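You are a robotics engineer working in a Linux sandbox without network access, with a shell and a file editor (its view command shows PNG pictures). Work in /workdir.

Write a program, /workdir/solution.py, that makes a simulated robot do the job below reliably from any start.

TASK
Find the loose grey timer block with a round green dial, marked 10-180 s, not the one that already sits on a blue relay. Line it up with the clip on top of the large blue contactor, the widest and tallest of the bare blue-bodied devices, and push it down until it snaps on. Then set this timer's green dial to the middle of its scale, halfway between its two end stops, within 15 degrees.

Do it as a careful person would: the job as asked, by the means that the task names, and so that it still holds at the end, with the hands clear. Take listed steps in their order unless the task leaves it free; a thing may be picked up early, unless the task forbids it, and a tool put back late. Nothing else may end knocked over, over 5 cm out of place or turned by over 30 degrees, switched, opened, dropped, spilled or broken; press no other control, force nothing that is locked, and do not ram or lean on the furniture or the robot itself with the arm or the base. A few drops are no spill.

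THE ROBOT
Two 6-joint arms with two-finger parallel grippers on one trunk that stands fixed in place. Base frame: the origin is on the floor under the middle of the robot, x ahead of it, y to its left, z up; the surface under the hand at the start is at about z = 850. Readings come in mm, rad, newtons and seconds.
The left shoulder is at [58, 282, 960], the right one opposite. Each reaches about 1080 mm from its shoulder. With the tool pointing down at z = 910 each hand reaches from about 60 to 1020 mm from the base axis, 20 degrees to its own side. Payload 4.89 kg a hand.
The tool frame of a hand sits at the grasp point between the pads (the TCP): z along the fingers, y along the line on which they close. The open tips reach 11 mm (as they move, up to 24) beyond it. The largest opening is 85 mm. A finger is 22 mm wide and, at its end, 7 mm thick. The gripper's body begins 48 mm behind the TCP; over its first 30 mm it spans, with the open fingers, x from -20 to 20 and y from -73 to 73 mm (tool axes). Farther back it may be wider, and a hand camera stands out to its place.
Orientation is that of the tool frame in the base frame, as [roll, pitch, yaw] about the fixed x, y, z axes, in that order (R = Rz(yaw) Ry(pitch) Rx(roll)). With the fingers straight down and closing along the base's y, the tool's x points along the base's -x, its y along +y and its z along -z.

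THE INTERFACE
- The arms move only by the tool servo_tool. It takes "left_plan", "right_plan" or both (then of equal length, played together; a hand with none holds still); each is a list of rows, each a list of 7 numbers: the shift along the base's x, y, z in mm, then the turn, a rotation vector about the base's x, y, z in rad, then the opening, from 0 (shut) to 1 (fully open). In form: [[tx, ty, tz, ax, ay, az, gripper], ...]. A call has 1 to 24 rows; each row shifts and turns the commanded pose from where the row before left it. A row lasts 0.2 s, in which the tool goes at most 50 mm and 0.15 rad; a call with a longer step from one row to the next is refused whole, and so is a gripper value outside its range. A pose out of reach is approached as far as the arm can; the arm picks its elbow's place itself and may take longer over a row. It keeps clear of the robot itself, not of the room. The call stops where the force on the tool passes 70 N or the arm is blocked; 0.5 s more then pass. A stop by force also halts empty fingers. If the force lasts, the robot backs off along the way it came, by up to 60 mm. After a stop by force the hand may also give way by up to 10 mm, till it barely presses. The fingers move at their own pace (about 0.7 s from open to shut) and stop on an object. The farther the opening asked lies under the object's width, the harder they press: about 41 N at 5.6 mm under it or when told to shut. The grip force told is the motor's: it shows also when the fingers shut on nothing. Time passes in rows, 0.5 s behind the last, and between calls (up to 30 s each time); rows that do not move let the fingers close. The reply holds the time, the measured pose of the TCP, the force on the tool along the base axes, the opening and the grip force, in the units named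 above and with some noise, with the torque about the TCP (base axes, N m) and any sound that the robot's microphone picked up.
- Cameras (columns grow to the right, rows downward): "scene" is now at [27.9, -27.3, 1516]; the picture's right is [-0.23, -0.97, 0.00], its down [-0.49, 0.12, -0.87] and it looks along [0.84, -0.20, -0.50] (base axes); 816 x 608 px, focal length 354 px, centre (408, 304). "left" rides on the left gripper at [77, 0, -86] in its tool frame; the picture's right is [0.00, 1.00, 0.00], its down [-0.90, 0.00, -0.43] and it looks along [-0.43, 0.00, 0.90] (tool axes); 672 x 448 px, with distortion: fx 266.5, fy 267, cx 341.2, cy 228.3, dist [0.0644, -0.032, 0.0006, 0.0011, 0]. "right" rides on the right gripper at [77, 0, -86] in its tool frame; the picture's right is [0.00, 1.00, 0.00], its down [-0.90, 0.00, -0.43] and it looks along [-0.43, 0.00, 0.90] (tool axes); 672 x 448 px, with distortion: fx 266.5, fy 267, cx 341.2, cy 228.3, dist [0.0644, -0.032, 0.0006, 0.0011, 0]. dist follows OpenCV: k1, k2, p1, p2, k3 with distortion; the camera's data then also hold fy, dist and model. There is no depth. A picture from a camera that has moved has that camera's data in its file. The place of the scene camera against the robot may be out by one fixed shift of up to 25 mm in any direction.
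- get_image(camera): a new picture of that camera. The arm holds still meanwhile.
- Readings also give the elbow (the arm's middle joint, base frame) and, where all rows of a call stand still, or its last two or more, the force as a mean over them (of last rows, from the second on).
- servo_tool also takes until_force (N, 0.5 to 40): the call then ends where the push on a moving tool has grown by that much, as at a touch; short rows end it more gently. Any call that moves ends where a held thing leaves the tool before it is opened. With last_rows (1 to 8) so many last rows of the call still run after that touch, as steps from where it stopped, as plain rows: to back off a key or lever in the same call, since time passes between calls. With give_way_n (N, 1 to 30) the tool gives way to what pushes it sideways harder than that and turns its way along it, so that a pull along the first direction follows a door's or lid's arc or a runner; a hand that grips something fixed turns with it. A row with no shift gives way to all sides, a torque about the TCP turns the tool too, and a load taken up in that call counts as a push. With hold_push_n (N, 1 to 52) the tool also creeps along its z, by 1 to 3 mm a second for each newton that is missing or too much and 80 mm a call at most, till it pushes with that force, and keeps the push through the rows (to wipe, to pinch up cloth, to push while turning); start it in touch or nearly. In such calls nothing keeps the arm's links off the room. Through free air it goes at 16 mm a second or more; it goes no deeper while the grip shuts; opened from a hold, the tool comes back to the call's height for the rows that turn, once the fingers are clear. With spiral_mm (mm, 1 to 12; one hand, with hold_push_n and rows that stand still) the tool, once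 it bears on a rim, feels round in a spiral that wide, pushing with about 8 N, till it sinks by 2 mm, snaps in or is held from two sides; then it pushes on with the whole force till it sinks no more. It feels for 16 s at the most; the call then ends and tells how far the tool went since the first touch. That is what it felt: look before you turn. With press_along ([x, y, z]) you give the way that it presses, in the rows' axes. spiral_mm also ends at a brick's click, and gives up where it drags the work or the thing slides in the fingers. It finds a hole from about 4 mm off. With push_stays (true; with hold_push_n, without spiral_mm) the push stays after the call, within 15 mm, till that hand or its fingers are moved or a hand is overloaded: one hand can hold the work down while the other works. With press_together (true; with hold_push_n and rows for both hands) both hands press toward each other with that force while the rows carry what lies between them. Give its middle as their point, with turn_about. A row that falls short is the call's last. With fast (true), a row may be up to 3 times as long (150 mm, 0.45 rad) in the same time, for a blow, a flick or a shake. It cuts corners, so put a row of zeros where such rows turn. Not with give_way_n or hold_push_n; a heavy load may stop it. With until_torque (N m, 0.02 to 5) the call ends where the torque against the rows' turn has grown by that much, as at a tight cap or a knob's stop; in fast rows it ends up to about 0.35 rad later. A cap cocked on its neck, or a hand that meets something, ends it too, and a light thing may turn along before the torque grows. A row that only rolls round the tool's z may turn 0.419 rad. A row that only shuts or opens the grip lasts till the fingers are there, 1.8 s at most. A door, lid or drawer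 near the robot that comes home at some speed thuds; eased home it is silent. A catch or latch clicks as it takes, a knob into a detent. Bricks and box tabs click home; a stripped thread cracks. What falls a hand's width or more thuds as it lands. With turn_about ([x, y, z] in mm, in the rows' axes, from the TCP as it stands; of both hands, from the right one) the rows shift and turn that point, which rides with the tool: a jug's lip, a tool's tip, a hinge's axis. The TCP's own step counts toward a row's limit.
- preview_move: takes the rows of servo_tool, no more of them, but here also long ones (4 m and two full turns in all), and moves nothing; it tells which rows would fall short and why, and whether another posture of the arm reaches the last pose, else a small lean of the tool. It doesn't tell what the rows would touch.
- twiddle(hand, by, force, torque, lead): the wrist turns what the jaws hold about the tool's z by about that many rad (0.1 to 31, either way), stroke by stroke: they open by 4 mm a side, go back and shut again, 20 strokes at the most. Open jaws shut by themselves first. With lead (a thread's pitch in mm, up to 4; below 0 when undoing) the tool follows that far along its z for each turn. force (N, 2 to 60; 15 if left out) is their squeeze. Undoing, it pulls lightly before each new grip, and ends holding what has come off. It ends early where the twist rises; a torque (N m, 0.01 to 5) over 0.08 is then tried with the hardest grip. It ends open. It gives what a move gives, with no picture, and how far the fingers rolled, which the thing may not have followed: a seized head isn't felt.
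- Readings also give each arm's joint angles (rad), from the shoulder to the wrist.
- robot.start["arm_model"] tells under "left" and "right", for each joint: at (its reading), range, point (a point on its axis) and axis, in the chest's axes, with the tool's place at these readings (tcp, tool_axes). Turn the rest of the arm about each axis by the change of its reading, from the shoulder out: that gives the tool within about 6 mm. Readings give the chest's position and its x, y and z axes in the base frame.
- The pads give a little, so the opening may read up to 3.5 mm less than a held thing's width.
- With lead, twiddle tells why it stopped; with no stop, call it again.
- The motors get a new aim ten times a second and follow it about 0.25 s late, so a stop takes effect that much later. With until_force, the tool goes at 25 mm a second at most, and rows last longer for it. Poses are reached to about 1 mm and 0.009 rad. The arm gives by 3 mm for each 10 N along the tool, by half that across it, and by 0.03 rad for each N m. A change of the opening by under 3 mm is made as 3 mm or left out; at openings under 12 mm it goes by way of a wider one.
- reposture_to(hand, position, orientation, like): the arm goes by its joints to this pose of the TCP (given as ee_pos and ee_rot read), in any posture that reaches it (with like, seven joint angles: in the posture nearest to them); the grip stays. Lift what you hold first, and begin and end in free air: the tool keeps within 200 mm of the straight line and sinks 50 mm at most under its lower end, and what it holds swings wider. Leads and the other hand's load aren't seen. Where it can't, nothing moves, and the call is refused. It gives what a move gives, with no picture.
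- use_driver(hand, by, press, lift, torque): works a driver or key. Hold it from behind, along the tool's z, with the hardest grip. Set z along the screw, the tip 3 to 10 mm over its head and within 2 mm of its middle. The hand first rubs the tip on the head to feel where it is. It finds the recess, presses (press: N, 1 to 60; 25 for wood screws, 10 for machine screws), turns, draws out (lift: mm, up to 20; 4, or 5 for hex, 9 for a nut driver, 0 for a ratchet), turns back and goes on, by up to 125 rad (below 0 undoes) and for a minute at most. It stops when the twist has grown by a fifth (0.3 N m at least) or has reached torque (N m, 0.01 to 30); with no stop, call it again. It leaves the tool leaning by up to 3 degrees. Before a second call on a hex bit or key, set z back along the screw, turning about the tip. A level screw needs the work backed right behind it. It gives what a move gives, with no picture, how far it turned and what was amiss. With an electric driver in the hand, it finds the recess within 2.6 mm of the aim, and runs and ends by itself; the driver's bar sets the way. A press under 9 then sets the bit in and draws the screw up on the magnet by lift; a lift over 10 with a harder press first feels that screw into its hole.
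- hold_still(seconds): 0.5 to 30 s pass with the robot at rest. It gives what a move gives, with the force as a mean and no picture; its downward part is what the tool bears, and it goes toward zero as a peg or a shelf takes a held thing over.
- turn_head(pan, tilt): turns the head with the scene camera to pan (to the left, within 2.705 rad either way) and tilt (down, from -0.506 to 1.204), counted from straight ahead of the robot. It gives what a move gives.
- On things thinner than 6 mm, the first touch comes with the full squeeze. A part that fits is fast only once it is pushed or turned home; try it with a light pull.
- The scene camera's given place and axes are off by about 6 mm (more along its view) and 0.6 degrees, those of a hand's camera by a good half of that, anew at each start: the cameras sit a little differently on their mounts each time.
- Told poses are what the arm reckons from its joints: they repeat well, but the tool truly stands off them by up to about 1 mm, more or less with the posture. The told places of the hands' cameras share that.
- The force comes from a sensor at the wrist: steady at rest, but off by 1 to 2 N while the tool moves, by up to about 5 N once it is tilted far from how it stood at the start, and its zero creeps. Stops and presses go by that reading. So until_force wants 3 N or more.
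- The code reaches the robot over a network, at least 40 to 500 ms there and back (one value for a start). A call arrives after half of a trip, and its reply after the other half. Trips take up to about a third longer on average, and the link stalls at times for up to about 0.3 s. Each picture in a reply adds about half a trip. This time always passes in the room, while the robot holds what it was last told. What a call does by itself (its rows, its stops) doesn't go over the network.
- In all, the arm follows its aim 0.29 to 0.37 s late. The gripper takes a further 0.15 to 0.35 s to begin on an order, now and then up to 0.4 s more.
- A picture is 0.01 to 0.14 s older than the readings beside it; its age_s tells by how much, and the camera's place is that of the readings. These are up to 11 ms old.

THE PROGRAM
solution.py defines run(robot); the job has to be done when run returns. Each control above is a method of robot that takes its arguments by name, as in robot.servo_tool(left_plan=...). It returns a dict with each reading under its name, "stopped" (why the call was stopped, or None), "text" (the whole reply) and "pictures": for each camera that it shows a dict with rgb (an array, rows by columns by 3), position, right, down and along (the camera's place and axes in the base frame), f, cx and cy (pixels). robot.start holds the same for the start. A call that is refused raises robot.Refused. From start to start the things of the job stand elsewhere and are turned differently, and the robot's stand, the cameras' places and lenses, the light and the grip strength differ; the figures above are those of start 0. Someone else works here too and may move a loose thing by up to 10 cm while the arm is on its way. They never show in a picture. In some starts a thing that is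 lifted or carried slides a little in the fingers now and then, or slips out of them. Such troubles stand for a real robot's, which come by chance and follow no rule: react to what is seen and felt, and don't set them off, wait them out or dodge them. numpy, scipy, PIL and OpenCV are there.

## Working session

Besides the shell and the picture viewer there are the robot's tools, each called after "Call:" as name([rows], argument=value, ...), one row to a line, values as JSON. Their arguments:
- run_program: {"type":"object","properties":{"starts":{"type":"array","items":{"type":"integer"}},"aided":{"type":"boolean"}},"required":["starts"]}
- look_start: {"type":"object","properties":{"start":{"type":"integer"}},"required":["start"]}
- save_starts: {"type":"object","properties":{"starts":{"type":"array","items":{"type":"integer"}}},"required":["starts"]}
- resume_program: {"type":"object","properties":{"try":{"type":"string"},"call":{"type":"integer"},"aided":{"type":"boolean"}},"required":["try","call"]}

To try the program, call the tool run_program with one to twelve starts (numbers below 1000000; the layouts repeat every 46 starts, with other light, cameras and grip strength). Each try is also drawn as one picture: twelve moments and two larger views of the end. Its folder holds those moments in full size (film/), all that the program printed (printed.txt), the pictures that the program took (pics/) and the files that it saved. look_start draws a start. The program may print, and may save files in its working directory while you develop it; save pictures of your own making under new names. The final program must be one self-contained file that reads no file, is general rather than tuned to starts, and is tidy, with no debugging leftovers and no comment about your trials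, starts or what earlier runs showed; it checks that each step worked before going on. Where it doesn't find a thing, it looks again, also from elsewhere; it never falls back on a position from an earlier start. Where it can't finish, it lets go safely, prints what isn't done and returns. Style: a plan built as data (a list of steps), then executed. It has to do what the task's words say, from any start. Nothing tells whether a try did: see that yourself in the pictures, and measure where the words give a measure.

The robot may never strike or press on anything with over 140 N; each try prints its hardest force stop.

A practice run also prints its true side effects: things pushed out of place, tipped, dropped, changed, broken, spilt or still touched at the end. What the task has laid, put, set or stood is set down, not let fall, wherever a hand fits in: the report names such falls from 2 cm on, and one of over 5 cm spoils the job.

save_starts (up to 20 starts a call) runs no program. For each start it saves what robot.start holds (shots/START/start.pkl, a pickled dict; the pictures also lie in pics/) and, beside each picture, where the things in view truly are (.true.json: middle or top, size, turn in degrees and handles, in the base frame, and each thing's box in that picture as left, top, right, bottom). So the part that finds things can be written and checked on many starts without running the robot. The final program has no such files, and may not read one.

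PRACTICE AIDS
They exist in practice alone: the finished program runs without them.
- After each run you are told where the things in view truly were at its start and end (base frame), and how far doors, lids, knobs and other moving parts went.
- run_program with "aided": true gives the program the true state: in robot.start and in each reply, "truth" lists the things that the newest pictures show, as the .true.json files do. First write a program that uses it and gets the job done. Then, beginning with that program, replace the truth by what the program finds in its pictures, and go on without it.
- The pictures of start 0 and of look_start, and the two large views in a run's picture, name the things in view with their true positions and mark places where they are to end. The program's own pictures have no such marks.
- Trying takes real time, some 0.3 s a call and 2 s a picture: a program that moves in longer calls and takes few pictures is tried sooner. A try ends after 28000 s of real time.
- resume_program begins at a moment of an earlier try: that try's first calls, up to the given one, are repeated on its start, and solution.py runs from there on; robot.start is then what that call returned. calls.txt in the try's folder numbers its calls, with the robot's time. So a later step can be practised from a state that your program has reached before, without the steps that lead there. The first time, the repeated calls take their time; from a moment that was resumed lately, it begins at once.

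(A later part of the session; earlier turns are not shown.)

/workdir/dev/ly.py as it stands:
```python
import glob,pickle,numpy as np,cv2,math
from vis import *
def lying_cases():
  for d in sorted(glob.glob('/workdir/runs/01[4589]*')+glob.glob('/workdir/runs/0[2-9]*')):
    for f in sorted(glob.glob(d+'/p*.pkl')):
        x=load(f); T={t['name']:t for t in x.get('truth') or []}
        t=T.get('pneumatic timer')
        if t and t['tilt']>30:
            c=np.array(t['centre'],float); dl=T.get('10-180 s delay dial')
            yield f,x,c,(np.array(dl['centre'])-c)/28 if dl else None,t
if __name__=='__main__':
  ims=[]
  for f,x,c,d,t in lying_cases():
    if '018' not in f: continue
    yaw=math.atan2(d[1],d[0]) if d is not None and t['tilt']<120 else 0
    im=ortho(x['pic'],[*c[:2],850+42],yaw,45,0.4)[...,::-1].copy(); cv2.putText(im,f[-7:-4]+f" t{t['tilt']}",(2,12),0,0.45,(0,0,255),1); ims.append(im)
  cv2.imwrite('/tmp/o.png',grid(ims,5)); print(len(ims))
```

```bash
cd /workdir && cat src/c_plan.py src/d_hand.py
```

```text
# ------------------------------------------------------------ reach and room

SHOULDER_X, SHOULDER_Y, SHOULDER_Z = 60, 420, 960
UPPER_ARM, FOREARM, SIDESTEP, WRIST, HAND = 425, 392, 134, 100, 242     # link lengths
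WRIST_RADIUS = 60
SELF_GAP = 88       # nearer to the forearm's axis than this, the open hand may make the wrist flip over
ROLL_LIMIT = 3.02
CAMERA = np.array([77.0, 0.0, -86.0])
SEAT = 90           # height of the clipped-on timer's underside over the bench
HOVER = 28          # the carried timer passes this far over the seat
LIFT = 95           # a fallen timer is carried this high
NUDGE = 43, radians(25)     # the contactor is shifted and turned by no more than this

# The bench, counted from the place where the timer is first seen: a free lane runs along
# x; devices and bins stand on both sides of it, and tall test gear at the back right.
LANE, EDGE = 105, -125
CLUTTER = 90
GEAR_X, GEAR_Y, GEAR = 80, -250, 185


class Arm:
    """Which poses one arm can take."""

    def __init__(self, side):
        self.side, self.sign = side, 1 if side == "right" else -1
        self.shoulder = np.array([SHOULDER_X, -self.sign * SHOULDER_Y, SHOULDER_Z])
        self.home = None            # where the timer was first seen
        self.bumps = []             # places where the wrist has been blocked

    def posture(self, pose):
        """Reach to spare, angle of the last joint, and the places of the forearm's end
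        and of the wrist's two corners."""
        s = self.sign
        (xx, yx, zx), (xy, yy, zy), (xz, _, zz) = tool_axes(pose)
        wrist = pose[:3] - HAND * np.array([zx, zy, zz])
        wx, wy, _ = wrist - self.shoulder
        plane = math.atan2(wy, wx) - s * math.asin(min(1, SIDESTEP / math.hypot(wx, wy)))
        c, n = cos(plane), sin(plane)
        link = np.array([-zz * c, -zz * n, zx * c + zy * n]) / math.hypot(zz, zx * c + zy * n)
        roll = math.atan2(link @ (yx, yy, 0), -link @ (xx, xy, xz))
        plain = plane + pi - pose[3]
        bend = wrist - WRIST * link
        end = bend + (s * SIDESTEP * n, -s * SIDESTEP * c, 0)
        return UPPER_ARM + FOREARM - math.dist(end, self.shoulder), plain + wrap(roll - plain), (end, bend, wrist)

    def wound(self, pose):
        """The same pose, its heading counted so that the last joint is within a half turn."""
        return pose + [0, 0, 0, 2 * pi * round(self.posture(pose)[1] / (2 * pi)), 0]

    def over_clutter(self, joint):
        if self.home is None:
            return True
        x, y, z = joint - self.home
        if x > GEAR_X - WRIST_RADIUS and y < GEAR_Y + WRIST_RADIUS:
            return z > GEAR + WRIST_RADIUS
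        return z > WRIST_RADIUS + (12 if x < EDGE - WRIST_RADIUS else CLUTTER - 5)

    def self_gap(self, pose, end):
        """The least distance from the open hand to the axis of the forearm that ends at `end`."""
        span = math.dist(end, self.shoulder)
        back = (self.shoulder - end) / span
        rise = UP - back[2] * back
        along = min(1, (FOREARM ** 2 + span ** 2 - UPPER_ARM ** 2) / (2 * FOREARM * span))
        axis = along * back + math.sqrt((1 - along ** 2) / (rise @ rise)) * rise
        points = hand_points(pose, 85) - end
        return np.linalg.norm(points - np.outer((points @ axis).clip(0), axis), axis=1).min()

    def reachable(self, pose, spare=8):
        margin, roll, joints = self.posture(pose)
        return (margin > spare and abs(roll) < ROLL_LIMIT and all(map(self.over_clutter, joints))
                and all(math.dist(joints[0], bump) > 40 for bump in self.bumps)
                and self.self_gap(pose, joints[0]) > SELF_GAP - 8 + min(spare, 8))

    def direct(self, start, goal):
        """Whether the hand can go straight from one pose to the other."""
        return all(self.reachable(start + t * (goal - start), 4) for t in np.linspace(0, 1, 20)[1:])

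    def has_room(self, pose, opening, contactor):
        """Whether a hand that reaches down into the lane keeps off everything."""
        points = hand_points(pose, opening)
        _, y, z = (points - self.home).T
        return gap(points, CONTACTOR, contactor) > 4 and (z[abs(y) > LANE] > CLUTTER).all()


@lru_cache
def hand_shape(opening):
    """Points on the skin of fingers, gripper and camera, in the tool's frame."""
    inner = opening / 2
    slabs = [(22, 11, inner, inner + 8), (2, 11, inner, inner + 11), (-20, 14, inner, inner + 18),
             (-48, 20, 0, inner + 32), (-78, 20, 0, inner + 32), (-78, 38, 0, 30), (-130, 42, 0, 35)]
    points = [(sx * x, sy * y, z) for z, x, *span in slabs for y in np.linspace(*span, 3)
              for sx, sy in product((-1, 0, 1), (-1, 1))]
    return np.array(points + [CAMERA + corner for corner in product((-24, 24), repeat=3)])


def hand_points(pose, opening):
    return hand_shape(opening) @ tool_axes(pose).T + pose[:3]


def gap(points, part, pose):
    """The least distance from the points to the part's box."""
    local = (points - pose[:3]) @ spin(UP, pose[3]) - part.size[2] / 2 * UP
    return np.linalg.norm((abs(local) - np.array(part.size) / 2).clip(0), axis=1).min()


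# --------------------------------------------------------------------- plans

# A move takes the timer onto the "seat", or gives the "timer" or the "contactor" a turn on the bench.
Move = namedtuple("Move", "cost kind arm take leave")
QUARTERS = pi / 2 * np.arange(4)


def on_ends(pose, heading):
    """Whether jaws at this heading close along the part's y, its longer way."""
    return abs(cos(heading - pose[3])) > 0.7


def width_across(timer, heading):
    return 50 if on_ends(timer, heading) else 43


def corner(tilt):
    """How far ahead of the TCP, and how far below it, the fingertips' lowest corner lies."""
    return 22.5 * sin(tilt) - 11 * cos(tilt), 22.5 * cos(tilt) + 11 * sin(tilt)


def grasp_pose(timer, heading, tilt):
    """The hand's pose on the timer.  On the ribbed ends it stays above the release catch."""
    height, short = (27.5 + corner(tilt)[1], 6) if on_ends(timer, heading) else (38, 10)
    return pose_of(timer[:3] + height * UP - short * sin(tilt) * level(heading), heading, tilt)


def look_pose(seated):
    """Where the camera sees the contactor's top past the held timer."""
    ahead = CAMERA[0] * cos(seated[4]) + CAMERA[2] * sin(seated[4])
    return moved(seated, HOVER * UP - (62 + 0.75 * max(0, 25 - ahead)) * level(seated[3]))


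def can_seat(arm, seated, spare=8):
    return all(arm.reachable(pose, spare) for pose in (seated, moved(seated, HOVER * UP), look_pose(seated)))


def can_take(arm, grasp, timer, contactor):
    return (arm.reachable(grasp) and arm.reachable(moved(grasp, (SEAT + HOVER) * UP))
            and arm.has_room(grasp, width_across(timer, grasp[3]) + 12, contactor))


def placings(arms, contactor, spare=8):
    """Hand poses that seat the timer, each with what speaks against it."""
    found = []
    for arm, quarter, tilt in product(arms, QUARTERS, np.radians([15, 25, 35, 45, 50, 55, 58])):
        seated = arm.wound(grasp_pose(moved(contactor, SEAT * UP), contactor[3] + quarter, tilt))
        if can_seat(arm, seated, spare):
            margin, roll, _ = arm.posture(seated)
            cost = (0.9 * on_ends(contactor, seated[3]) + 0.2 * (arm.side == "left") + tilt ** 2
                    + max(0, 30 - margin) / 40 + 4 * max(0, abs(roll) - 2.95))
            found.append((arm, quarter, seated, cost))
    return found


def carries(timer, contactor, ways):
    """The moves that take the timer, as it stands, straight onto the contactor."""
    for (arm, quarter, seated, cost), half in product(ways, (0, pi)):
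        take = arm.wound(grasp_pose(timer, timer[3] + quarter + half, seated[4]))
        swing = abs(take[3] - seated[3])
        if (swing < radians(120) and can_take(arm, take, timer, contactor)
                and arm.direct(moved(take, (SEAT + HOVER) * UP), look_pose(seated))):
            spare = min(arm.posture(take)[0], 40)
            yield Move(cost + 0.2 * swing + (40 - spare) / 200, "seat", arm, take, seated)


def timer_turns(arms, timer, contactor, step):
    """For each turn of the timer on the bench, counted in steps up to a half turn,
    the cheapest series of grasps that gets there: (its cost, its first move)."""
    count = round(pi / step)
    moves = []
    for arm, tilt, quarter in product(arms, np.radians([15, 25, 35, 45]), QUARTERS[:2]):
        circle = []
        for k in range(2 * count):
            standing = timer + [0, 0, 0, k * step, 0]
            pose = arm.wound(grasp_pose(standing, standing[3] + quarter, tilt))
            circle.append((can_take(arm, pose, standing, contactor), k % count, pose))
        circle.sort(key=lambda entry: entry[2][3])
        cost = 1 + 0.2 * (quarter == 0) + 0.5 * (arm.side == "left") + 0.2 * tilt
        for free, arc in groupby(circle, key=lambda entry: entry[0]):
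            for (_, start, take), (_, end, leave) in permutations(arc if free else [], 2):
                swing = abs(leave[3] - take[3])
                moves.append((start, end, Move(cost + 0.05 * swing, "timer", arm, take, leave)))
    routes = {0: (0, None)}
    for _, (start, end, move) in product(range(3), moves):
        if start in routes and routes[start][0] + move.cost < routes.get(end, (np.inf,))[0]:
            routes[end] = (routes[start][0] + move.cost, routes[start][1] or move)
    return routes


def timer_move(arms, timer, contactor):
    """The first move of the cheapest series that seats the timer, with the whole cost."""
    step = radians(5)
    ways = placings(arms, contactor)
    routes = timer_turns(arms, timer, contactor, step) if ways else {}
    best = None
    for k, (cost, first) in sorted(routes.items(), key=lambda route: route[1][0]):
        if best and cost >= best.cost:
            break
        for carry in carries(timer + [0, 0, 0, k * step, 0], contactor, ways):
            if not best or cost + carry.cost < best.cost:
                best = (first or carry)._replace(cost=cost + carry.cost)
    return best


def top_grasps(arms, contactor):
    """The ways to hold the contactor by its top with the fingertips, the best first."""
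    grasps = []
    for arm, quarter, askew, tilt, short in product(arms, QUARTERS, np.radians(range(-18, 19, 6)),
                                                    np.radians([35, 45, 55, 65]), (5, 18)):
        ahead, below = corner(tilt)
        square = contactor[3] + quarter
        place = contactor[:3] + (79 + below) * UP - short * level(square) - ahead * level(square + askew)
        take = arm.wound(pose_of(place, square + askew, tilt))
        if arm.reachable(take) and arm.reachable(moved(take, 25 * UP)):
            cost = (3 * abs(askew) + 0.3 * on_ends(contactor, square) + 0.2 * (arm.side == "left")
                    + 0.3 * tilt + short / 50)
            grasps.append(Move(cost, "contactor", arm, take, None))
    return sorted(grasps, key=lambda move: move.cost)


def nudges(arms, timer, contactor, nudged):
    """Small slides of the contactor after which the timer can be seated, the least first."""
    grasps = top_grasps(arms, contactor)
    corners = placed(np.array(list(product((-1, 0, 1), (-1, 0, 1), [1]))) * TIMER.size / 2, timer)
    aside = abs(contactor[1] - arms[0].home[1])
    pulls = [(0, 0), *product((25, 41), pi + np.array([0, -0.5, 0.5, -1, 1]))]
    for turn, (pull, way) in sorted(product(np.radians([0, -10, 10, -17, 17, -24, 24]), pulls),
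                                    key=lambda nudge: abs(nudge[0]) + nudge[1][0] / 60):
        change = pose_of(pull * level(way), turn)
        goal, total = contactor + change, nudged + change
        in_lane = not pull or abs(goal[1] - arms[0].home[1]) < max(LANE - 45, aside - 10)
        if (np.hypot(*total[:2]) > NUDGE[0] or abs(total[3]) > NUDGE[1] or not in_lane
                or gap(corners, CONTACTOR, goal) < 8 or not placings(arms, goal, 16)):
            continue
        for grasp in grasps:
            leave = moved(swung(grasp.take, contactor[:3], turn), change[:3])
            if grasp.arm.direct(grasp.take, leave):
                then = timer_move(arms, timer, goal)
                if then:
                    yield grasp._replace(cost=grasp.cost + then.cost + 2 * abs(turn) + pull / 30, leave=leave)
                break


def next_move(arms, timer, contactor, nudged):
    """What to do next.  The contactor is touched only if the timer cannot be seated on it
    as it stands; `nudged` is how far it has been shifted and turned already."""
    return timer_move(arms, timer, contactor) or min(
        islice(nudges(arms, timer, contactor, nudged), 6), key=lambda move: move.cost, default=None)


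def righting(arms, fallen, contactor):
    """The move that stands a fallen timer up in the lane: taken with its dial ahead, it is
    tipped back.  Failing that, the move that lays it there more handily."""
    moves = []
    for arm, quarter, tilt in product(arms, QUARTERS, np.radians(range(-25, 50, 10))):
        place = fallen[:3] + (4 + corner(abs(tilt))[1]) * UP + 13 * (quarter == 0) * level(fallen[3])
        take = arm.wound(pose_of(place, fallen[3] + quarter, tilt))
        if not (arm.reachable(take) and arm.has_room(take, 72, contactor)):
            continue
        for back, aside, heading, lean in product((0, 45), (0, -30, 30), np.radians(range(-180, 180, 15)),
                                                  [tilt, *np.radians([50, 58, 66])]):
            tip = lean - tilt
            if tip and (quarter or tip < radians(60)):
                continue
            spot = arm.home + [-back, aside, 42 if tip else take[2] - fallen[2]]
            leave = arm.wound(pose_of(spot, heading, lean))
            cost = (abs(radians(78) - tip) + 0.3 * abs(heading) + 0.5 * lean if tip
                    else 3 + abs(wrap(heading - quarter + radians(25))))
            moves.append(Move(cost + 0.3 * (arm.side == "left") + abs(aside) / 300, "timer", arm, take, leave))
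    for move in sorted(moves, key=lambda move: move.cost):
        _, _, arm, take, leave = move
        if (arm.reachable(leave) and gap(leave[None, :3], CONTACTOR, contactor) > 45
                and arm.has_room(leave, 72, contactor) and arm.direct(moved(take, LIFT * UP), moved(leave, LIFT * UP))):
            return move
    return None


def view_pose(target, heading, tilt, distance, off_axis):
    """The pose whose camera has `target` at this distance, `off_axis` from the tool's z."""
    pose = pose_of([0, 0, 0], heading, tilt)
    ray = np.array([-sin(off_axis), 0, cos(off_axis)])
    return moved(pose, target - tool_axes(pose) @ (CAMERA + distance * ray))


def best_view(arm, target, roll, tilt, distance, slant, standing):
    """The free and reachable view of `target` that comes nearest to the wished one.
    `slant` is the line of sight's angle from the plumb; `standing` lists (part, pose)."""
    views = []
    for heading, lean, off_axis, farther in product(np.radians(range(-180, 180, 10)), np.radians(range(15, 60, 10)),
                                                    np.radians([5, 15, 25, 35]), (0, 25, 50)):
        pose = arm.wound(view_pose(target, heading, lean, distance + farther, off_axis))
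        if arm.reachable(pose, 12):
            views.append((abs(arm.posture(pose)[1] - roll) + abs(lean - tilt)
                          + 3 * abs(lean - off_axis - slant) + farther / 80, pose))
    for _, pose in sorted(views, key=lambda view: view[0]):
        points = hand_points(pose, 85)
        if points[:, 2].min() > BENCH + CLUTTER - 15 and all(gap(points, *thing) > 15 for thing in standing):
            return pose
    return None


def dial_pose(dial, heading, tilt):
    """The hand's pose with the fingertips' corners beside the dial, just over the timer's top."""
    ahead, below = corner(tilt)
    return pose_of(dial + (below + 1.5) * UP - ahead * level(heading), heading, tilt)


def dial_stroke(arm, dial, turn, near):
    """Tilt and the two headings of a stroke that gives as much of `turn` as the arm can,
    beginning if possible near the heading `near`."""
    strokes = []
    for tilt in np.radians([15, 25, 35, 45, 55, 62]):
        circle = sorted((arm.wound(dial_pose(dial, heading, tilt)) for heading in np.radians(range(0, 360, 2))),
                        key=lambda pose: pose[3] * np.sign(turn))
        for free, arc in groupby(circle, key=lambda pose: arm.reachable(pose, 12)
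                                 and arm.reachable(moved(pose, 20 * UP), 12)):
            headings = np.array([pose[3] for pose in arc])
            for start in headings if free else []:
                swing = min(abs(turn), abs(headings[-1] - start))
                cost = -3 * swing + tilt + 0.2 * abs(start - near)
                strokes.append((cost, tilt, start, start + math.copysign(swing, turn)))
    return min(strokes)[1:] if strokes else None


# -------------------------------------------------------------------- motion

class Setback(Exception):
    """A step did not work out; the plan says where to go on from."""


class Hand(Arm):
    """One arm with its gripper and camera.  `aim` is the pose it was last told."""

    TRAVEL = BENCH + 195        # the TCP's height between jobs: over all that stands on the bench

    def __init__(self, robot, side):
        super().__init__(side)
        self.robot = robot
        self.eye = Eye()
        self.opening = 85
        self.snapped = False
        self.aim = pose_of([0, 0, 0], pi)
        self.read(robot.start)
        self.resync()

    def read(self, reply):
        self.place = np.array(reply[f"{self.side}_ee_pos"], float)
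        self.axes = Rotation.from_euler("xyz", reply[f"{self.side}_ee_rot"]).as_matrix()
        self.force = np.array(reply[f"{self.side}_ft_force"], float)
        self.width = reply[f"{self.side}_width"]
        self.snapped |= any(line.startswith("heard") and "snap" in line for line in reply["text"].splitlines())

    def pose(self):
        """The measured pose."""
        heading = self.aim[3] + wrap(math.atan2(self.axes[0, 1], -self.axes[1, 1]) - self.aim[3])
        return pose_of(self.place, heading, math.atan2(self.axes[:, 2] @ level(heading), -self.axes[2, 2]))

    def resync(self):
        self.aim, self.aim_axes = self.pose(), self.axes

    def follow(self, poses, **options):
        """Go through the poses, a row each.  Gives the reason if the robot stopped on the way."""
        for first in range(0, len(poses), 24):
            rows = []
            for pose in poses[first:first + 24]:
                turn = Rotation.from_matrix(tool_axes(pose) @ self.aim_axes.T).as_rotvec()
                turn /= max(1, np.linalg.norm(turn) / 0.145)
                rows.append([float(value) for value in (*(pose - self.aim)[:3], *turn, self.opening / 85)])
                self.aim, self.aim_axes = pose.copy(), spin(turn) @ self.aim_axes
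            reply = self.robot.servo_tool(**{f"{self.side}_plan": rows}, **options)
            self.read(reply)
            if reply["stopped"]:
                self.resync()
                if "blocked" in reply["stopped"]:
                    self.bumps.append(self.posture(self.aim)[2][0])
                return reply["stopped"]
        return None

    def line(self, goal, step, turn=0.13):
        way = goal - self.aim
        count = math.ceil(max(1, np.linalg.norm(way[:3]) / step, math.hypot(*way[3:]) / turn))
        return [self.aim + way * (i + 1) / count for i in range(count)]

    def trace(self, poses):
        stopped = self.follow(poses)
        if stopped:
            raise Setback(stopped)

    def move(self, goal, step=40, turn=0.13):
        self.trace(self.line(goal, step, turn))

    def feel(self, goal, step=3, force=4):
        """Move until something is touched.  True if so."""
        return bool(self.follow(self.line(goal, step), until_force=force))

    def trim(self):
        """Take out what the measured place is short of the aim."""
        goal, self.aim = self.aim, pose_of(self.place, *self.aim[3:])
        self.move(goal)

    def rest(self):
        """The force on the tool, as a mean at rest."""
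        self.follow([self.aim] * 3)
        return self.force

    def jaws(self, opening):
        self.opening = opening
        self.follow([self.aim])

    def raised(self, pose):
        """The pose at travel height, drawn toward the shoulder as far as reach needs."""
        pose = moved(pose, max(0, self.TRAVEL - pose[2]) * UP)
        inward = (self.shoulder - pose[:3]) * [1, 1, 0]
        while self.posture(pose)[0] < 8 and np.linalg.norm(inward) > 0:
            pose = moved(pose, 4 * inward / np.linalg.norm(inward))
        return pose

    def upright_at(self, place, heading):
        """Fingers straight down, as near to this heading as keeps the wrist well off its limit."""
        pose = pose_of(place, heading)
        roll = self.posture(pose)[1]
        return pose_of(place, heading + roll - np.clip(roll, -2.4, 2.4))

    def fly(self, goal):
        """Go to a pose by way of travel height, unwinding the wrist near the body if need be."""
        goal = self.wound(goal)
        stations = [self.raised(self.aim), self.raised(goal), goal]
        if not self.direct(*stations[:2]):
            hub = [680, -150 * self.sign, self.TRAVEL + 45]
            stations[1:1] = [self.upright_at(hub, pose[3]) for pose in (self.aim, goal)]
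        for station in stations:
            if abs(station - self.aim).max() > 0.01:
                self.move(station)

    def park(self):
        place = [470, -400 * self.sign, BENCH + 300]
        if np.linalg.norm(self.aim[:3] - place) > 5:
            self.move(self.raised(self.aim))
            self.move(self.upright_at(place, self.aim[3]))

    def look(self):
        return Shot(self.robot.get_image(camera=self.side)["pictures"][self.side], self.eye)
```

```bash
cd /workdir && cat src/e_job.py src/z_dev.py build.sh
```

```text
# ----------------------------------------------------------------- the steps

SURVEY = [[(770, -110), (770, 10)], [(690, -50), (690, 70)], [(830, -200), (830, -80)], [(790, 90), (790, 190)]]


class Job:
    """The steps of the job and what is known so far."""

    def __init__(self, robot):
        self.hands = [Hand(robot, "right"), Hand(robot, "left")]
        self.hand = self.hands[0]
        self.poses = {}                 # of the two parts, by name
        self.nudged = np.zeros(5)
        self.surveys = 0
        self.move = None
        self.held = None                # the held timer's pose relative to the hand's
        self.seated = False

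    # ---- looking

    def standing(self):
        return [(part, self.poses[part.name]) for part in (TIMER, CONTACTOR)]

    def use(self, hand):
        """Work with this hand from now on; the other one waits out of the way."""
        self.hand = hand
        for other in self.hands:
            if other is not hand:
                other.park()

    def view(self, part, roll, tilt, distance, slant):
        """A picture of the part's top from as near to the wished view as can be."""
        hand = self.hand
        top = self.poses[part.name][:3] + part.size[2] * UP
        pose = best_view(hand, top, roll, radians(tilt), distance, radians(slant), self.standing())
        if pose is None:
            raise Setback(f"no free view of the {part.name}")
        hand.opening = 85
        hand.fly(pose)
        return hand.look()

    def update(self, part, shot, half=120):
        """Measure a part that stands about where it was.  How far it lies from there, or None."""
        before = self.poses[part.name]
        foot = np.array([*before[:2], self.hand.eye.bench + SEAT * (self.seated and part is TIMER)])
        seen = sight(shot, part, foot, half)
        if seen is None:
            return None
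        pose = seen.at_height(foot[2])
        pose[3] = before[3] + wrap(pose[3] - before[3], pi if part is TIMER else 2 * pi)
        self.poses[part.name] = pose
        return np.hypot(*(pose - before)[:2]) + 40 * abs(pose - before)[3]

    def roll(self, inward=0):
        """An angle of the last joint this many degrees short of its nearer limit."""
        return math.copysign(ROLL_LIMIT - radians(inward), self.hand.posture(self.hand.aim)[1])

    def calibrate(self):
        """Learn how the working hand's camera sits, from several views of the two parts."""
        eye = self.hand.eye
        groups = {part.name: [] for part in (TIMER, CONTACTOR)}
        views = [(CONTACTOR, self.roll(5), 45, 170, 30), (CONTACTOR, self.roll(45), 35, 215, 25),
                 (TIMER, self.roll(75), 25, 175, 15), (TIMER, self.roll(5), 55, 165, 25),
                 (TIMER, self.roll(5), 25, 150, 0)]
        for wanted, *view in views:
            shot = self.view(wanted, *view)
            for part, pose in self.standing():
                near = np.linalg.norm(shot.place - pose[:3] - part.size[2] * UP) < 240
                seen = (near or part is wanted) and sight(shot, part, np.array([*pose[:2], eye.bench]), 120)
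                if not seen or len(seen.numbers) < 0.8 * len(part.screws):
                    continue
                group = groups[part.name]
                if group and np.hypot(*(seen.pose - group[0].pose)[:2]) > 18:
                    group.clear()
                group.append(seen.like(group[0]) if group and part is TIMER else seen)
                self.poses[part.name] = pose_of([*seen.pose[:2], eye.bench], pose[3])
        if min(map(len, groups.values())) == 0 or sum(map(len, groups.values())) < 4:
            raise Setback("the parts do not show from close by")
        if not eye.calibrate(list(groups.values())):
            raise Setback("the close views do not agree")

    # ---- steps

    def find(self):
        """The timer that stands on the bench itself, and the tallest bare contactor."""
        self.use(self.hands[0])
        hand = self.hand
        found = {}
        for _ in SURVEY:
            stations = SURVEY[self.surveys % len(SURVEY)]
            shots = []
            for station in stations:
                hand.opening = 85
                hand.fly(hand.raised(pose_of([*station, BENCH + 260], radians(-15), radians(35))))
                shots.append(hand.look())
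            middle = np.array([*np.mean(stations, axis=0) + [130, 0], hand.eye.bench])
            for part in (TIMER, CONTACTOR):
                fits = [match_face(shots, part, spot) for spot in spots(shots, part, middle, 300)]
                fits = [fit for fit in fits if fit[0] > 0.5 and abs(fit[1][2] - middle[2]) < 16]
                if fits and part.name not in found:
                    found[part.name] = max(fits, key=lambda fit: fit[0])[1]
            if len(found) == 2:
                self.poses = found
                for arm in self.hands:
                    if arm.home is None:
                        arm.home = np.array([*found["timer"][:2], BENCH])
                return
            self.surveys += 1
        raise Setback("the timer or the contactor is not in sight")

    def measure(self):
        """Both parts' exact poses, and which end of the timer bears the index mark."""
        if not self.hand.eye.calibrated:
            self.calibrate()
        for inward in (5, 40, 75):
            shot = self.view(TIMER, self.roll(inward), 25, 150, 0)
            if self.update(TIMER, shot) is not None:
                self.poses["timer"], clearness = index_side(shot, self.poses["timer"])
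                if clearness > 0.12:
                    break
        else:
            raise Setback("the timer's top does not show")
        if self.update(CONTACTOR, self.view(CONTACTOR, self.roll(5), 45, 180, 30)) is None:
            raise Setback("the contactor's top does not show")

    def arrange(self):
        """Turn the timer, or if need be the contactor, until one arm can do the carry."""
        for _ in range(8):
            move = self.move = next_move(self.hands, self.poses["timer"], self.poses["contactor"], self.nudged)
            if move is None:
                raise Setback("the contactor is out of reach")
            self.use(move.arm)
            if not self.hand.eye.calibrated:
                self.hand.fly(self.hand.raised(move.take))
                self.calibrate()
            if move.kind == "seat":
                return
            (self.turn_timer if move.kind == "timer" else self.slide_contactor)(move)
        raise Setback("the parts will not come into reach")

    def take_timer(self, move):
        """Close the jaws on the timer, after a last look from just above it."""
        hand = self.hand
        quarter = pi / 2 * round((move.take[3] - self.poses["timer"][3]) / (pi / 2))
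        for _ in range(3):
            timer = self.poses["timer"]
            grasp = hand.wound(grasp_pose(timer, timer[3] + quarter, move.take[4]))
            if not hand.reachable(grasp, 4):
                raise Setback("the timer has been moved")
            hand.opening = width_across(timer, grasp[3]) + 12
            hand.fly(moved(grasp, (BENCH + 100 + corner(grasp[4])[1] - grasp[2]) * UP))
            off = self.update(TIMER, hand.look())
            if off is None or off > 15:
                raise Setback("the timer has been moved")
            if off < 6:
                break
        timer = self.poses["timer"]
        grasp = hand.wound(grasp_pose(timer, timer[3] + quarter, move.take[4]))
        hand.move(pose_of([*grasp[:2], hand.aim[2]], *grasp[3:]))
        if hand.feel(grasp, step=5, force=5):
            raise Setback("something is in the way of the fingers")
        hand.jaws(0)
        self.held = hand.axes.T @ (timer[:3] - hand.place), timer[3] - hand.pose()[3]
        if abs(hand.width - width_across(timer, grasp[3])) > 3:
            raise Setback("the timer is not square in the jaws")

    def held_pose(self):
        """Where the held timer should be, going by the last measurement."""
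        hand = self.hand
        return pose_of(hand.place + hand.axes @ self.held[0], hand.pose()[3] + self.held[1])

    def check_grip(self):
        if self.hand.width < 38:
            self.held = None
            raise Setback("the timer has slipped out of the jaws")

    def let_go(self):
        """Set the held timer down on what is under it, open and rise."""
        hand = self.hand
        hand.feel(moved(hand.aim, (hand.eye.bench - self.held_pose()[2] - 6) * UP), step=2)
        self.poses["timer"] = self.held_pose()
        self.held = None
        hand.jaws(min(85, hand.width + 12))
        hand.move(moved(hand.aim, 45 * UP), step=15)

    def turn_timer(self, move):
        hand = self.hand
        self.take_timer(move)
        hand.move(moved(hand.aim, 4 * UP))
        timer, start = self.poses["timer"], hand.aim
        turns = np.linspace(0, move.leave[3] - move.take[3], 2 + int(abs(move.leave[3] - move.take[3]) / 0.1))
        hand.trace([swung(start, timer[:3], turn) for turn in turns[1:]])
        self.check_grip()
        self.let_go()
        if self.update(TIMER, hand.look()) is None:
            raise Setback("the timer does not show after its turn")

    def slide_contactor(self, move):
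        hand = self.hand
        before = self.poses["contactor"]
        hand.opening = 85
        hand.fly(moved(move.take, 25 * UP))
        off = self.update(CONTACTOR, hand.look())
        if off is None or off > 6:
            raise Setback("the contactor has been moved")
        if hand.feel(move.take):
            raise Setback("something is in the way of the fingers")
        hand.jaws(0)
        if hand.width > 50:
            hand.move(move.leave, step=4, turn=0.03)
        hand.jaws(85)
        hand.move(moved(hand.aim, 25 * UP))
        off = self.update(CONTACTOR, self.view(CONTACTOR, self.roll(5), 45, 180, 30))
        self.nudged += self.poses["contactor"] - before
        if off is None:
            raise Setback("the contactor does not show after its turn")

    def stand_up(self, fallen):
        """One move toward having a fallen timer upright again."""
        move = righting(self.hands, fallen, self.poses["contactor"])
        debug('righting', move and (move.arm.side, move.take[:3], np.degrees(move.take[3:]), move.leave[:3], np.degrees(move.leave[3:])))
        if move is None:
            raise Setback("the timer has fallen where the hand has no room")
        self.use(move.arm)
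        hand = self.hand
        hand.opening = 72
        hand.fly(moved(move.take, 75 * UP))
        if hand.feel(move.take, step=5, force=5):
            raise Setback("something is in the way of the fingers")
        hand.jaws(0)
        debug('fallen grip', hand.width)
        if hand.width < 35:
            raise Setback("the fallen timer is not in the jaws")
        hand.move(moved(hand.aim, LIFT * UP), step=10)
        hand.move(moved(move.leave, LIFT * UP), step=15)
        hand.move(moved(move.leave, 25 * UP), step=10)
        hand.feel(moved(move.leave, -12 * UP))
        debug('set down', hand.place - move.leave[:3])
        hand.jaws(72)
        hand.move(moved(hand.aim, 60 * UP), step=15)

    def pick_up(self):
        hand = self.hand
        self.take_timer(self.move)
        hand.move(moved(hand.aim, (SEAT + HOVER) * UP), step=10)
        self.check_grip()

    def line_up(self):
        """Look at the held timer and the contactor together: the hand's pose that seats it."""
        hand = self.hand
        for _ in range(4):
            seated = self.seating(0)
            if not (can_seat(hand, seated, 3) and hand.direct(hand.aim, look_pose(seated))):
                raise Setback("the contactor has been moved out of this grasp's reach")
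            hand.move(look_pose(seated), step=25)
            self.check_grip()
            shot = hand.look()
            expected = self.held_pose()
            seen = sight(shot, TIMER, expected[:3], 30, height_doubt=15)
            if seen is None:
                raise Setback("the held timer does not show")
            timer = seen.in_grip(hand.axes[:, 1])
            self.held = (hand.axes.T @ (timer[:3] - hand.place),
                         self.held[1] + wrap(timer[3] - expected[3], pi / 2))
            off = self.update(CONTACTOR, shot)
            if off is None:
                raise Setback("the contactor is not where it was")
            if off < 12:
                return self.seating(timer[4] if abs(timer[4]) > radians(1) else 0)
        raise Setback("the contactor does not stay in place")

    def seating(self, pitch):
        """The hand's pose that has the held timer level on the contactor's clip."""
        contactor, now = self.poses["contactor"], self.hand.pose()
        heading = self.move.leave[3] + wrap(contactor[3] - self.held[1] - self.move.leave[3], pi)
        pose = pose_of([0, 0, 0], heading, now[4] - pitch)
        return moved(pose, contactor[:3] + SEAT * UP - tool_axes(pose) @ self.held[0])

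    def snap_on(self):
        hand = self.hand
        for along, across in [(0, 0), (0, 0), (1.5, 0), (-1.5, 0), (0, 1.5), (0, -1.5)]:
            seated = self.line_up()
            seated = moved(seated, along * level(seated[3]) + across * level(seated[3] + pi / 2))
            hand.move(moved(seated, HOVER * UP), step=25)
            hand.move(moved(seated, 9 * UP), step=10)
            hand.trim()
            hand.snapped = False
            free = hand.rest()
            self.check_grip()
            hand.feel(moved(seated, -8 * UP), step=1.5)
            for _ in range(8):
                push = (hand.rest() - free)[2]
                debug('push', hand.place - seated[:3], hand.force - free, hand.snapped)
                if hand.snapped or push > 34:
                    break
                hand.move(moved(hand.aim, -4 * UP), step=2)
            hand.move(hand.pose(), step=5)
            if hand.snapped:
                self.seated = True
                self.poses["timer"] = self.held_pose()
                self.held = None
                hand.jaws(hand.width + 12)
                hand.move(moved(hand.aim, 20 * UP), step=10)
                return
            hand.move(moved(seated, HOVER * UP), step=15)
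        raise Setback("the timer does not snap on")

    def dial_error(self):
        """How far the dial has yet to be turned, from a fresh picture."""
        hand = self.hand
        for view in (None, (self.roll(5), 35, 150, 10), (self.roll(40), 45, 170, 25)):
            shot = self.view(TIMER, *view) if view else hand.look()
            if self.update(TIMER, shot) is not None:
                turn, score = read_dial(shot, self.poses["timer"])
                debug('dial', np.degrees(turn), score, np.degrees(self.poses["timer"][3]))
                if score > 0.4:
                    return turn
        raise Setback("the dial cannot be read")

    def set_dial(self):
        """Turn the dial in strokes, pressing down so that the contactor stays put."""
        hand = self.hand
        for _ in range(12):
            turn = self.dial_error()
            if abs(turn) <= radians(4):
                return
            dial = self.poses["timer"][:3] + 49.5 * UP
            stroke = dial_stroke(hand, dial, turn, hand.aim[3])
            if stroke is None:
                raise Setback("the dial is out of reach")
            tilt, start, end = stroke
            grip = dial_pose(dial, start, tilt)
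            hand.opening = 48
            hand.fly(moved(grip, 20 * UP))
            if self.update(TIMER, hand.look(), 40) is None:
                continue
            dial = self.poses["timer"][:3] + 49.5 * UP
            grip = dial_pose(dial, start, tilt)
            hand.move(moved(grip, 10 * UP))
            hand.trim()
            free = hand.rest()
            if hand.feel(grip, step=2):
                hand.move(moved(hand.aim, 1.5 * UP))
            hand.jaws(0)
            debug('grip', hand.width, hand.place - grip[:3], hand.force - free, np.degrees(stroke))
            if 30 < hand.width < 39:
                pressed = moved(hand.aim, -14 * UP)
                hand.move(pressed, step=3)
                debug('pressed', hand.place - grip[:3], hand.force - free)
                turns = np.linspace(0, end - start, 2 + int(abs(end - start) / 0.1))
                hand.follow([swung(pressed, dial, angle) for angle in turns[1:]])
                debug('turned', hand.place - swung(grip, dial, end - start)[:3], hand.force - free)
                hand.move(moved(hand.aim, 14 * UP), step=5)
            hand.jaws(48)
            hand.move(moved(hand.aim, 20 * UP), step=10)
        raise Setback("the dial does not reach mid-scale")

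    def withdraw(self):
        for hand in self.hands:
            hand.move(hand.raised(hand.aim))

    def make_safe(self):
        """After a setback: put down what is held, open, and get clear."""
        hand = self.hand
        if self.held is not None and hand.width > 38:
            if self.held_pose()[2] > hand.eye.bench + 30:
                hand.move(moved(hand.aim, max(0, hand.eye.bench + SEAT + HOVER - self.held_pose()[2]) * UP))
                hand.move(pose_of([*self.move.take[:2], hand.aim[2]], *self.move.take[3:]), step=25)
                hand.move(moved(hand.aim, (hand.eye.bench + 25 - self.held_pose()[2]) * UP), step=25)
            self.let_go()
        self.held = None
        hand.jaws(max(hand.opening, min(85, hand.width + 12)))
        hand.move(hand.raised(hand.aim))


# Each step: what it does, how, and the step to go back to if it does not work out.
Step = namedtuple("Step", "text action back_to")
PLAN = [
    Step("find the timer and the contactor", Job.find, Job.find),
    Step("measure them from close by", Job.measure, Job.find),
    Step("bring them within one arm's reach", Job.arrange, Job.find),
    Step("pick up the timer", Job.pick_up, Job.find),
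    Step("snap it onto the contactor", Job.snap_on, Job.find),
    Step("set the dial to mid-scale", Job.set_dial, Job.set_dial),
    Step("take the hands away", Job.withdraw, Job.withdraw),
]
SETBACKS = 3


def run(robot):
    job = Job(robot)
    actions = [step.action for step in PLAN]
    index = setbacks = 0
    while index < len(PLAN):
        step = PLAN[index]
        try:
            step.action(job)
            debug('done', step.text)
            index += 1
        except (Setback, robot.Refused) as trouble:
            print(f"Could not {step.text}: {trouble}.")
            setbacks += 1
            try:
                job.make_safe()
            except (Setback, robot.Refused) as more:
                print(f"Could not get clear: {more}.")
            if setbacks > SETBACKS:
                print("Not done: " + "; ".join(step.text for step in PLAN[actions.index(step.back_to):]) + ".")
                return
            index = actions.index(step.back_to)
    print("The timer is on the contactor and its dial is at mid-scale.")


# ---------------- DEV ONLY
import pickle, time
np.set_printoptions(precision=1, suppress=True, linewidth=200)
_log = None; _R = None
def debug(*a):
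    _log.write(f"[{_R.t:.0f}s c{_R.n}] " + ' '.join(f'{x:.2f}' if isinstance(x, float) else str(x) for x in a) + '\n'); _log.flush()
class _Spy:
    def __init__(s, robot): s.r = robot; s.start = robot.start; s.Refused = robot.Refused; s.t = 0; s.n = 0; s.truth = {}; s.last = robot.start; s.said = ''
    def servo_tool(s, **k):
        r = s.r.servo_tool(**k); s.t = r['t']; s.n += 1; s.last = r
        if r['stopped'] and 'as was asked' not in r['stopped']: debug('STOP', r['stopped'][:90], np.array(r[_J.hand.side+'_ee_pos']))
        for l in r['text'].split('\n'):
            if l.startswith('heard'): debug(l)
        return r
    def get_image(s, camera):
        r = s.r.get_image(camera=camera); s.n += 1
        T = {}
        for t in r.get('truth') or []: T.setdefault(t['name'], t)
        s.truth.update(T)
        pickle.dump({'pic': r['pictures'][camera], 'truth': r.get('truth'), 'last': {k: v for k, v in s.last.items() if k not in ('pictures', 'truth')}, 'fix': _J.hand.eye.fix, 'bench': _J.hand.eye.bench}, open(f'p{s.n:03d}.pkl', 'wb'))
        o = ''
        for n in ('pneumatic timer', 'large contactor'):
            if n in T: o += f" {n[:5]} {T[n]['centre']} y{T[n]['yaw']} t{T[n]['tilt']}"
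        for n in ('10-180 s delay dial', 'timer release catch'):
            if n in T: o += f" {n[-5:]} {T[n]['now']}"
        if o and o != s.said: debug('  truth' + o.replace('.0', '')); s.said = o
        return r
_J = None
def _wrapm(name, after):
    f = getattr(Job, name)
    def g(self, *a, **k):
        r = f(self, *a, **k); after(self, a, r); return r
    setattr(Job, name, g)
_P = lambda p: f'{p[:3]} y{math.degrees(wrap(p[3])):.1f}'
_wrapm('update', lambda j, a, r: debug(' see', a[0].name, 'NONE' if r is None else _P(j.poses[a[0].name]) + f' off {r:.1f}'))
_wrapm('calibrate', lambda j, a, r: debug(' calib', j.hand.side, j.hand.eye.error, j.hand.eye.fix[:3], np.degrees(j.hand.eye.fix[3:]), j.hand.eye.bench))
_wrapm('take_timer', lambda j, a, r: debug(' took', j.hand.width, j.held[0]))
_wrapm('line_up', lambda j, a, r: debug(' held', j.held[0], math.degrees(wrap(j.held[1])), _P(j.held_pose()), 'tilt %.1f>%.1f' % (math.degrees(j.hand.pose()[4]), math.degrees(r[4]))))
_nm = next_move
def next_move(*a):
    m = _nm(*a); debug(' plan', m and f'{m.kind} {m.arm.side} tilt {math.degrees(m.take[4]):.0f} {math.degrees(m.take[3]):.0f}>{math.degrees(m.leave[3]):.0f}'); return m
_run = run; _init = Job.__init__; _print = print
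def print(*a): _print(*a); debug('PRINT', *a)
def _i(self, robot):
    global _J; _J = self; _init(self, robot)
Job.__init__ = _i
def run(robot):
    global _log, _R
    _log = open('log.txt', 'w'); _R = _Spy(robot); _run(_R)
#!/bin/bash
cd /workdir; cat src/a_head.py src/b_vision.py src/c_plan.py src/d_hand.py src/e_job.py > solution.py
if [ "$1" = final ]; then sed -i '/^ *debug(/d' solution.py; else cat src/z_dev.py >> solution.py; fi
python3 -m pyflakes solution.py 2>/dev/null; python3 -c "import ast;ast.parse(open('solution.py').read())"; wc -l solution.py
```

```bash
cd /workdir && ls dev; ls | head -50; cat dev/ly2.py; echo ------; cat dev/lay_dev.py; echo -----; cat dev/sum.py; ls runs 2>/dev/null | tail -30
```

```text
ba0.py
base.py
c3.py
c4.py
cal.py
cal2.py
e1.py
e2.py
e3.py
e4.py
e5.py
fl.py
lay_dev.py
layouts.py
ly.py
ly2.py
ly3.py
mo.py
reg.py
sc.py
sp.py
sp2.py
sp3.py
sp4.py
sp5.py
sum.py
sv.py
t5.py
t6.py
vis.py
build.sh
dev
pics
runs
shots
solution.py
src
src_v1
start0
tab.py
from ly import *
exec(''.join(open('/workdir/src/%s.py'%n).read() for n in('a_head','b_vision')))
np.set_printoptions(precision=0,suppress=True)
G=[('018_start10',(46,48)),('018_start10',(108,110)),('018_start10',(170,172)),('018_start10',(232,234)),('018_start10',(258,260)),
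 ('018_start10',(51,55)),('018_start10',(113,117)),('018_start10',(175,179)),('018_start10',(237,241)),('018_start10',(263,267)),('018_start10',(4,6)),('014_start15',(4,6))]
for d,k in(('014_start15',201),('015_start20',76)):
    fs=[int(f[-7:-4]) for f in sorted(glob.glob(f'/workdir/runs/{d}/p*.pkl')) if int(f[-7:-4])>=k]
    G+=[(d,fs[i:i+2]) for i in(0,2,4)]
for d,ns in G:
    X=[load(f'/workdir/runs/{d}/p{n:03d}.pkl') for n in ns]; T={t['name']:t for x in X for t in x['truth']}
    eye=Eye(); eye.fix=X[0]['fix']; ss=[Shot(x['pic'],eye) for x in X]
    if 'pneumatic timer' not in T: continue
    t=T['pneumatic timer']; c=np.array(t['centre'],float); dl=np.array(T.get('10-180 s delay dial',t)['centre'])-c; yaw=math.atan2(dl[1],dl[0]) if 30<t['tilt']<120 else radians(t['yaw'])
    o=f"{d[4:]} {ns[0]} t{t['tilt']}"
    for part,off in((TIMER,0),(LYING,10),(UPENDED,0)):
        R=[match_face(ss,part,p) for p in spots(ss,part,np.array([*c[:2],850]),220)]; R=[r for r in R if abs(r[1][2]-850)<16 or np.hypot(*(r[1][:2]-c[:2]))<35]
        near=[r for r in R if np.hypot(*(r[1][:2]-c[:2]))<35]; far=max([(r[0],r[1][:2]-c[:2]) for r in R if np.hypot(*(r[1][:2]-c[:2]))>=35],default=(0,''),key=lambda r:r[0])
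        o+=' |'
        if near:
            sc,p=max(near,key=lambda r:r[0]); o+=f' {sc:.2f} {(p[:3]+off*level(p[3])-[*c[:2],850])@spin(UP,yaw)} y{np.degrees(wrap(p[3]-yaw,2*pi if off else pi)):.0f}'
        o+=f' ({far[0]:.2f}{far[1] if far[0]>.5 else ""})'
    print(o)
------

def _truth_lying():
    T=_R.truth; c=np.array(T['pneumatic timer']['centre'],float); d=np.array(T['10-180 s delay dial']['centre'],float)-c
    d/=np.linalg.norm(d); return pose_of([*(c+4*d)[:2],850],math.atan2(d[1],d[0])),d
def _views(job,tag):
    h=job.hand; h.opening=85
    for st in SURVEY[0]:
        h.fly(h.raised(pose_of([*st, BENCH + 260], radians(-15), radians(35)))); h.look()
    p,d=_truth_lying(); debug('LYING',tag,p[:3],math.degrees(p[3]),d)
    for roll,tilt,dist,sl in((5,25,170,0),(75,25,170,15),(5,45,170,25)):
        h.fly(best_view(h,p[:3]+46*UP,job.roll(roll),radians(tilt),dist,radians(sl),job.standing())); h.look()
    return p
def _tip(job,c,heading,t0,t1,z0):
    h=job.hand; h.opening=64
    take=h.wound(pose_of([c[0],c[1],850+z0],heading,t0))
    h.fly(moved(take,70*UP)); h.feel(take,step=5,force=5); h.jaws(0); debug('w',h.width)
    h.move(moved(h.aim,25*UP)); h.move(h.aim+[0,0,0,0,t1-t0]); h.feel(moved(h.aim,-50*UP)); h.jaws(72); h.move(moved(h.aim,60*UP))
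def _go(job):
    job.find(); job.measure(); h=job.hand
    for k,(turn,head) in enumerate(SEQ):
        t=job.poses['timer']; q=pi/2*round((radians(head)-t[3])/(pi/2))
        if turn:
            take=h.wound(grasp_pose(t,t[3]+q,radians(15))); job.turn_timer(Move(0,'timer',h,take,take+[0,0,0,radians(turn),0])); t=job.poses['timer']
        q=pi/2*round((0-t[3])/(pi/2))
        _tip(job,t,t[3]+q,radians(55),radians(-15),42)
        p=_views(job,k)
        if k==3:
            _tip(job,p,p[3],radians(55),radians(-15),32); _views(job,'upside'); return
        job.stand_up(p); job.find(); job.measure(); h=job.hand
SEQ=[(0,0),(-90,0),(-90,0),(-90,0)]
PLAN=[Step('dev',_go,_go)]; SETBACKS=0
-----
import sys,re,glob
for d in sorted(glob.glob(f'/workdir/runs/{sys.argv[1]}*')):
    print('==',d.split('/')[-1]); pat=sys.argv[2] if len(sys.argv)>2 else 'plan|PRINT|STOP|heard|push|held|calib|NONE'
    for l in open(d+'/log.txt'):
        if re.search(pat,l): print(re.sub(r' +',' ',l.rstrip())[:170])
002_start1
005_start1
006_start45
007_start45
008_start91
009_start91
010_start91
011_start0
011_start10
011_start15
011_start17
011_start2
011_start35
011_start4
011_start9
012_start0
013_start2
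014_start0
014_start10
014_start15
014_start45
015_start10
015_start20
015_start43
015_start44
015_start45
015_start5
016_start10
017_start10
018_start10
```

```bash
cd /workdir/dev && cat ly.py | head -40; cat ly3.py; cat /tmp/v.py; python3 ly2.py
```

```text
import glob,pickle,numpy as np,cv2,math
from vis import *
def lying_cases():
  for d in sorted(glob.glob('/workdir/runs/01[4589]*')+glob.glob('/workdir/runs/0[2-9]*')):
    for f in sorted(glob.glob(d+'/p*.pkl')):
        x=load(f); T={t['name']:t for t in x.get('truth') or []}
        t=T.get('pneumatic timer')
        if t and t['tilt']>30:
            c=np.array(t['centre'],float); dl=T.get('10-180 s delay dial')
            yield f,x,c,(np.array(dl['centre'])-c)/28 if dl else None,t
if __name__=='__main__':
  ims=[]
  for f,x,c,d,t in lying_cases():
    if '018' not in f: continue
    yaw=math.atan2(d[1],d[0]) if d is not None and t['tilt']<120 else 0
    im=ortho(x['pic'],[*c[:2],850+42],yaw,45,0.4)[...,::-1].copy(); cv2.putText(im,f[-7:-4]+f" t{t['tilt']}",(2,12),0,0.45,(0,0,255),1); ims.append(im)
  cv2.imwrite('/tmp/o.png',grid(ims,5)); print(len(ims))
from ly import *
ims=[]
for f,x,c,d,t in lying_cases():
    if '018' in f or d is None: continue
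    im=ortho(x['pic'],[*c[:2],850+42],math.atan2(d[1],d[0]),45,0.5)[...,::-1].copy(); cv2.putText(im,f[-11:-4]+f" t{t['tilt']}",(2,12),0,0.45,(0,0,255),1); ims.append(im)
cv2.imwrite('/tmp/o.png',grid(ims[:7]+ims[-14:-7],7))
import sys; sys.path.insert(0,'/workdir/dev')
from vis import *
d=sys.argv[1]; names=sys.argv[3:]
ims=[load(f'{d}/{n}.pkl')['pic']['rgb'][...,::-1].copy() for n in names]
cv2.imwrite('/tmp/o.png',grid(ims,int(sys.argv[2])))
start10 46 t72 | 0.56 [ 22.  -1. -21.] y5 (0.31) | 0.63 [-2. -1.  1.] y-1 (0.28) | (0.00)
start10 108 t89 | 0.52 [ 24.   0. -32.] y-43 (0.32) | 0.71 [-1. -1. -5.] y1 (0.49) | 0.68 [-10.  -1. -25.] y-89 (0.00)
start10 170 t67 | 0.58 [ 21.  -0. -16.] y49 (0.26) | 0.76 [-5.  0.  0.] y-1 (0.48) | 0.65 [-18.   0. -25.] y80 (0.00)
start10 232 t89 | 0.51 [ 24.  -1. -30.] y-36 (0.31) | 0.71 [-1. -1. -4.] y-0 (0.29) | 0.68 [-10.  -1. -24.] y89 (0.00)
start10 258 t180 | 0.20 [  4. -32.   0.] y87 (0.28) | 0.59 [-2.  8. 10.] y122 (0.00) | (0.48)
start10 51 t72 | 0.44 [ 19.  -1. -16.] y13 (0.38) | 0.70 [-3. -0.  4.] y-1 (0.47) | (0.52[ 66. 174.])
start10 113 t89 | (0.20) | 0.73 [-2.  0. -1.] y1 (0.17) | 0.72 [-10.   0. -16.] y-89 (0.50)
start10 175 t67 | 0.48 [16. -0. -5.] y-36 (0.26) | 0.82 [-6.  0.  7.] y-2 (0.50) | 0.72 [-16.  -1. -22.] y89 (0.52[ 75. 184.])
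start10 237 t89 | (0.31) | 0.73 [-2. -1. -1.] y1 (0.16) | 0.72 [-10.  -2. -21.] y89 (0.50[ 57. 166.])
start10 263 t180 | (0.31) | 0.67 [ 0.  9. 29.] y104 (0.17) | (0.50[ 55. 178.])
start10 4 t0 | 0.76 [-6. -1. -4.] y0 (0.31) | (0.29) | (0.08)
start15 4 t0 | 0.58 [-1.  4. -6.] y-33 (0.29) | (0.38) | (0.56[96. 34.])
start15 201 t99 | 0.43 [ 22.   1. -27.] y-56 (0.32) | 0.68 [5. 0. 9.] y1 (0.36) | 0.68 [ -9.   0. -16.] y-88 (0.55[117.  38.])
start15 205 t99 | 0.29 [  1. -32.  -6.] y-23 (0.35) | 0.49 [-18.   3.  10.] y158 (0.48) | 0.49 [ -9.  -2. -10.] y84 (0.57[  64. -206.])
start15 209 t99 | 0.37 [ 23.  -2. -18.] y32 (0.37) | 0.64 [3. 1. 6.] y-1 (0.37) | 0.62 [ -8.   3. -21.] y-89 (0.46)
start20 79 t99 | 0.45 [ 22.   1. -29.] y30 (0.31) | 0.68 [ 1. -1. -2.] y-4 (0.49) | 0.65 [ -9.   1. -22.] y86 (0.67[52. -1.])
start20 83 t99 | 0.46 [ 17.   2. -40.] y66 (0.10) | 0.54 [-11.   4. -30.] y-3 (0.46) | 0.37 [-15.  -6.   2.] y-13 (0.53[47.  1.])
start20 87 t99 | 0.44 [ 25.   0. -29.] y-21 (0.28) | 0.75 [2. 0. 7.] y-2 (0.54[ 54. -10.]) | 0.75 [ -7.   1. -15.] y89 (0.46)
```

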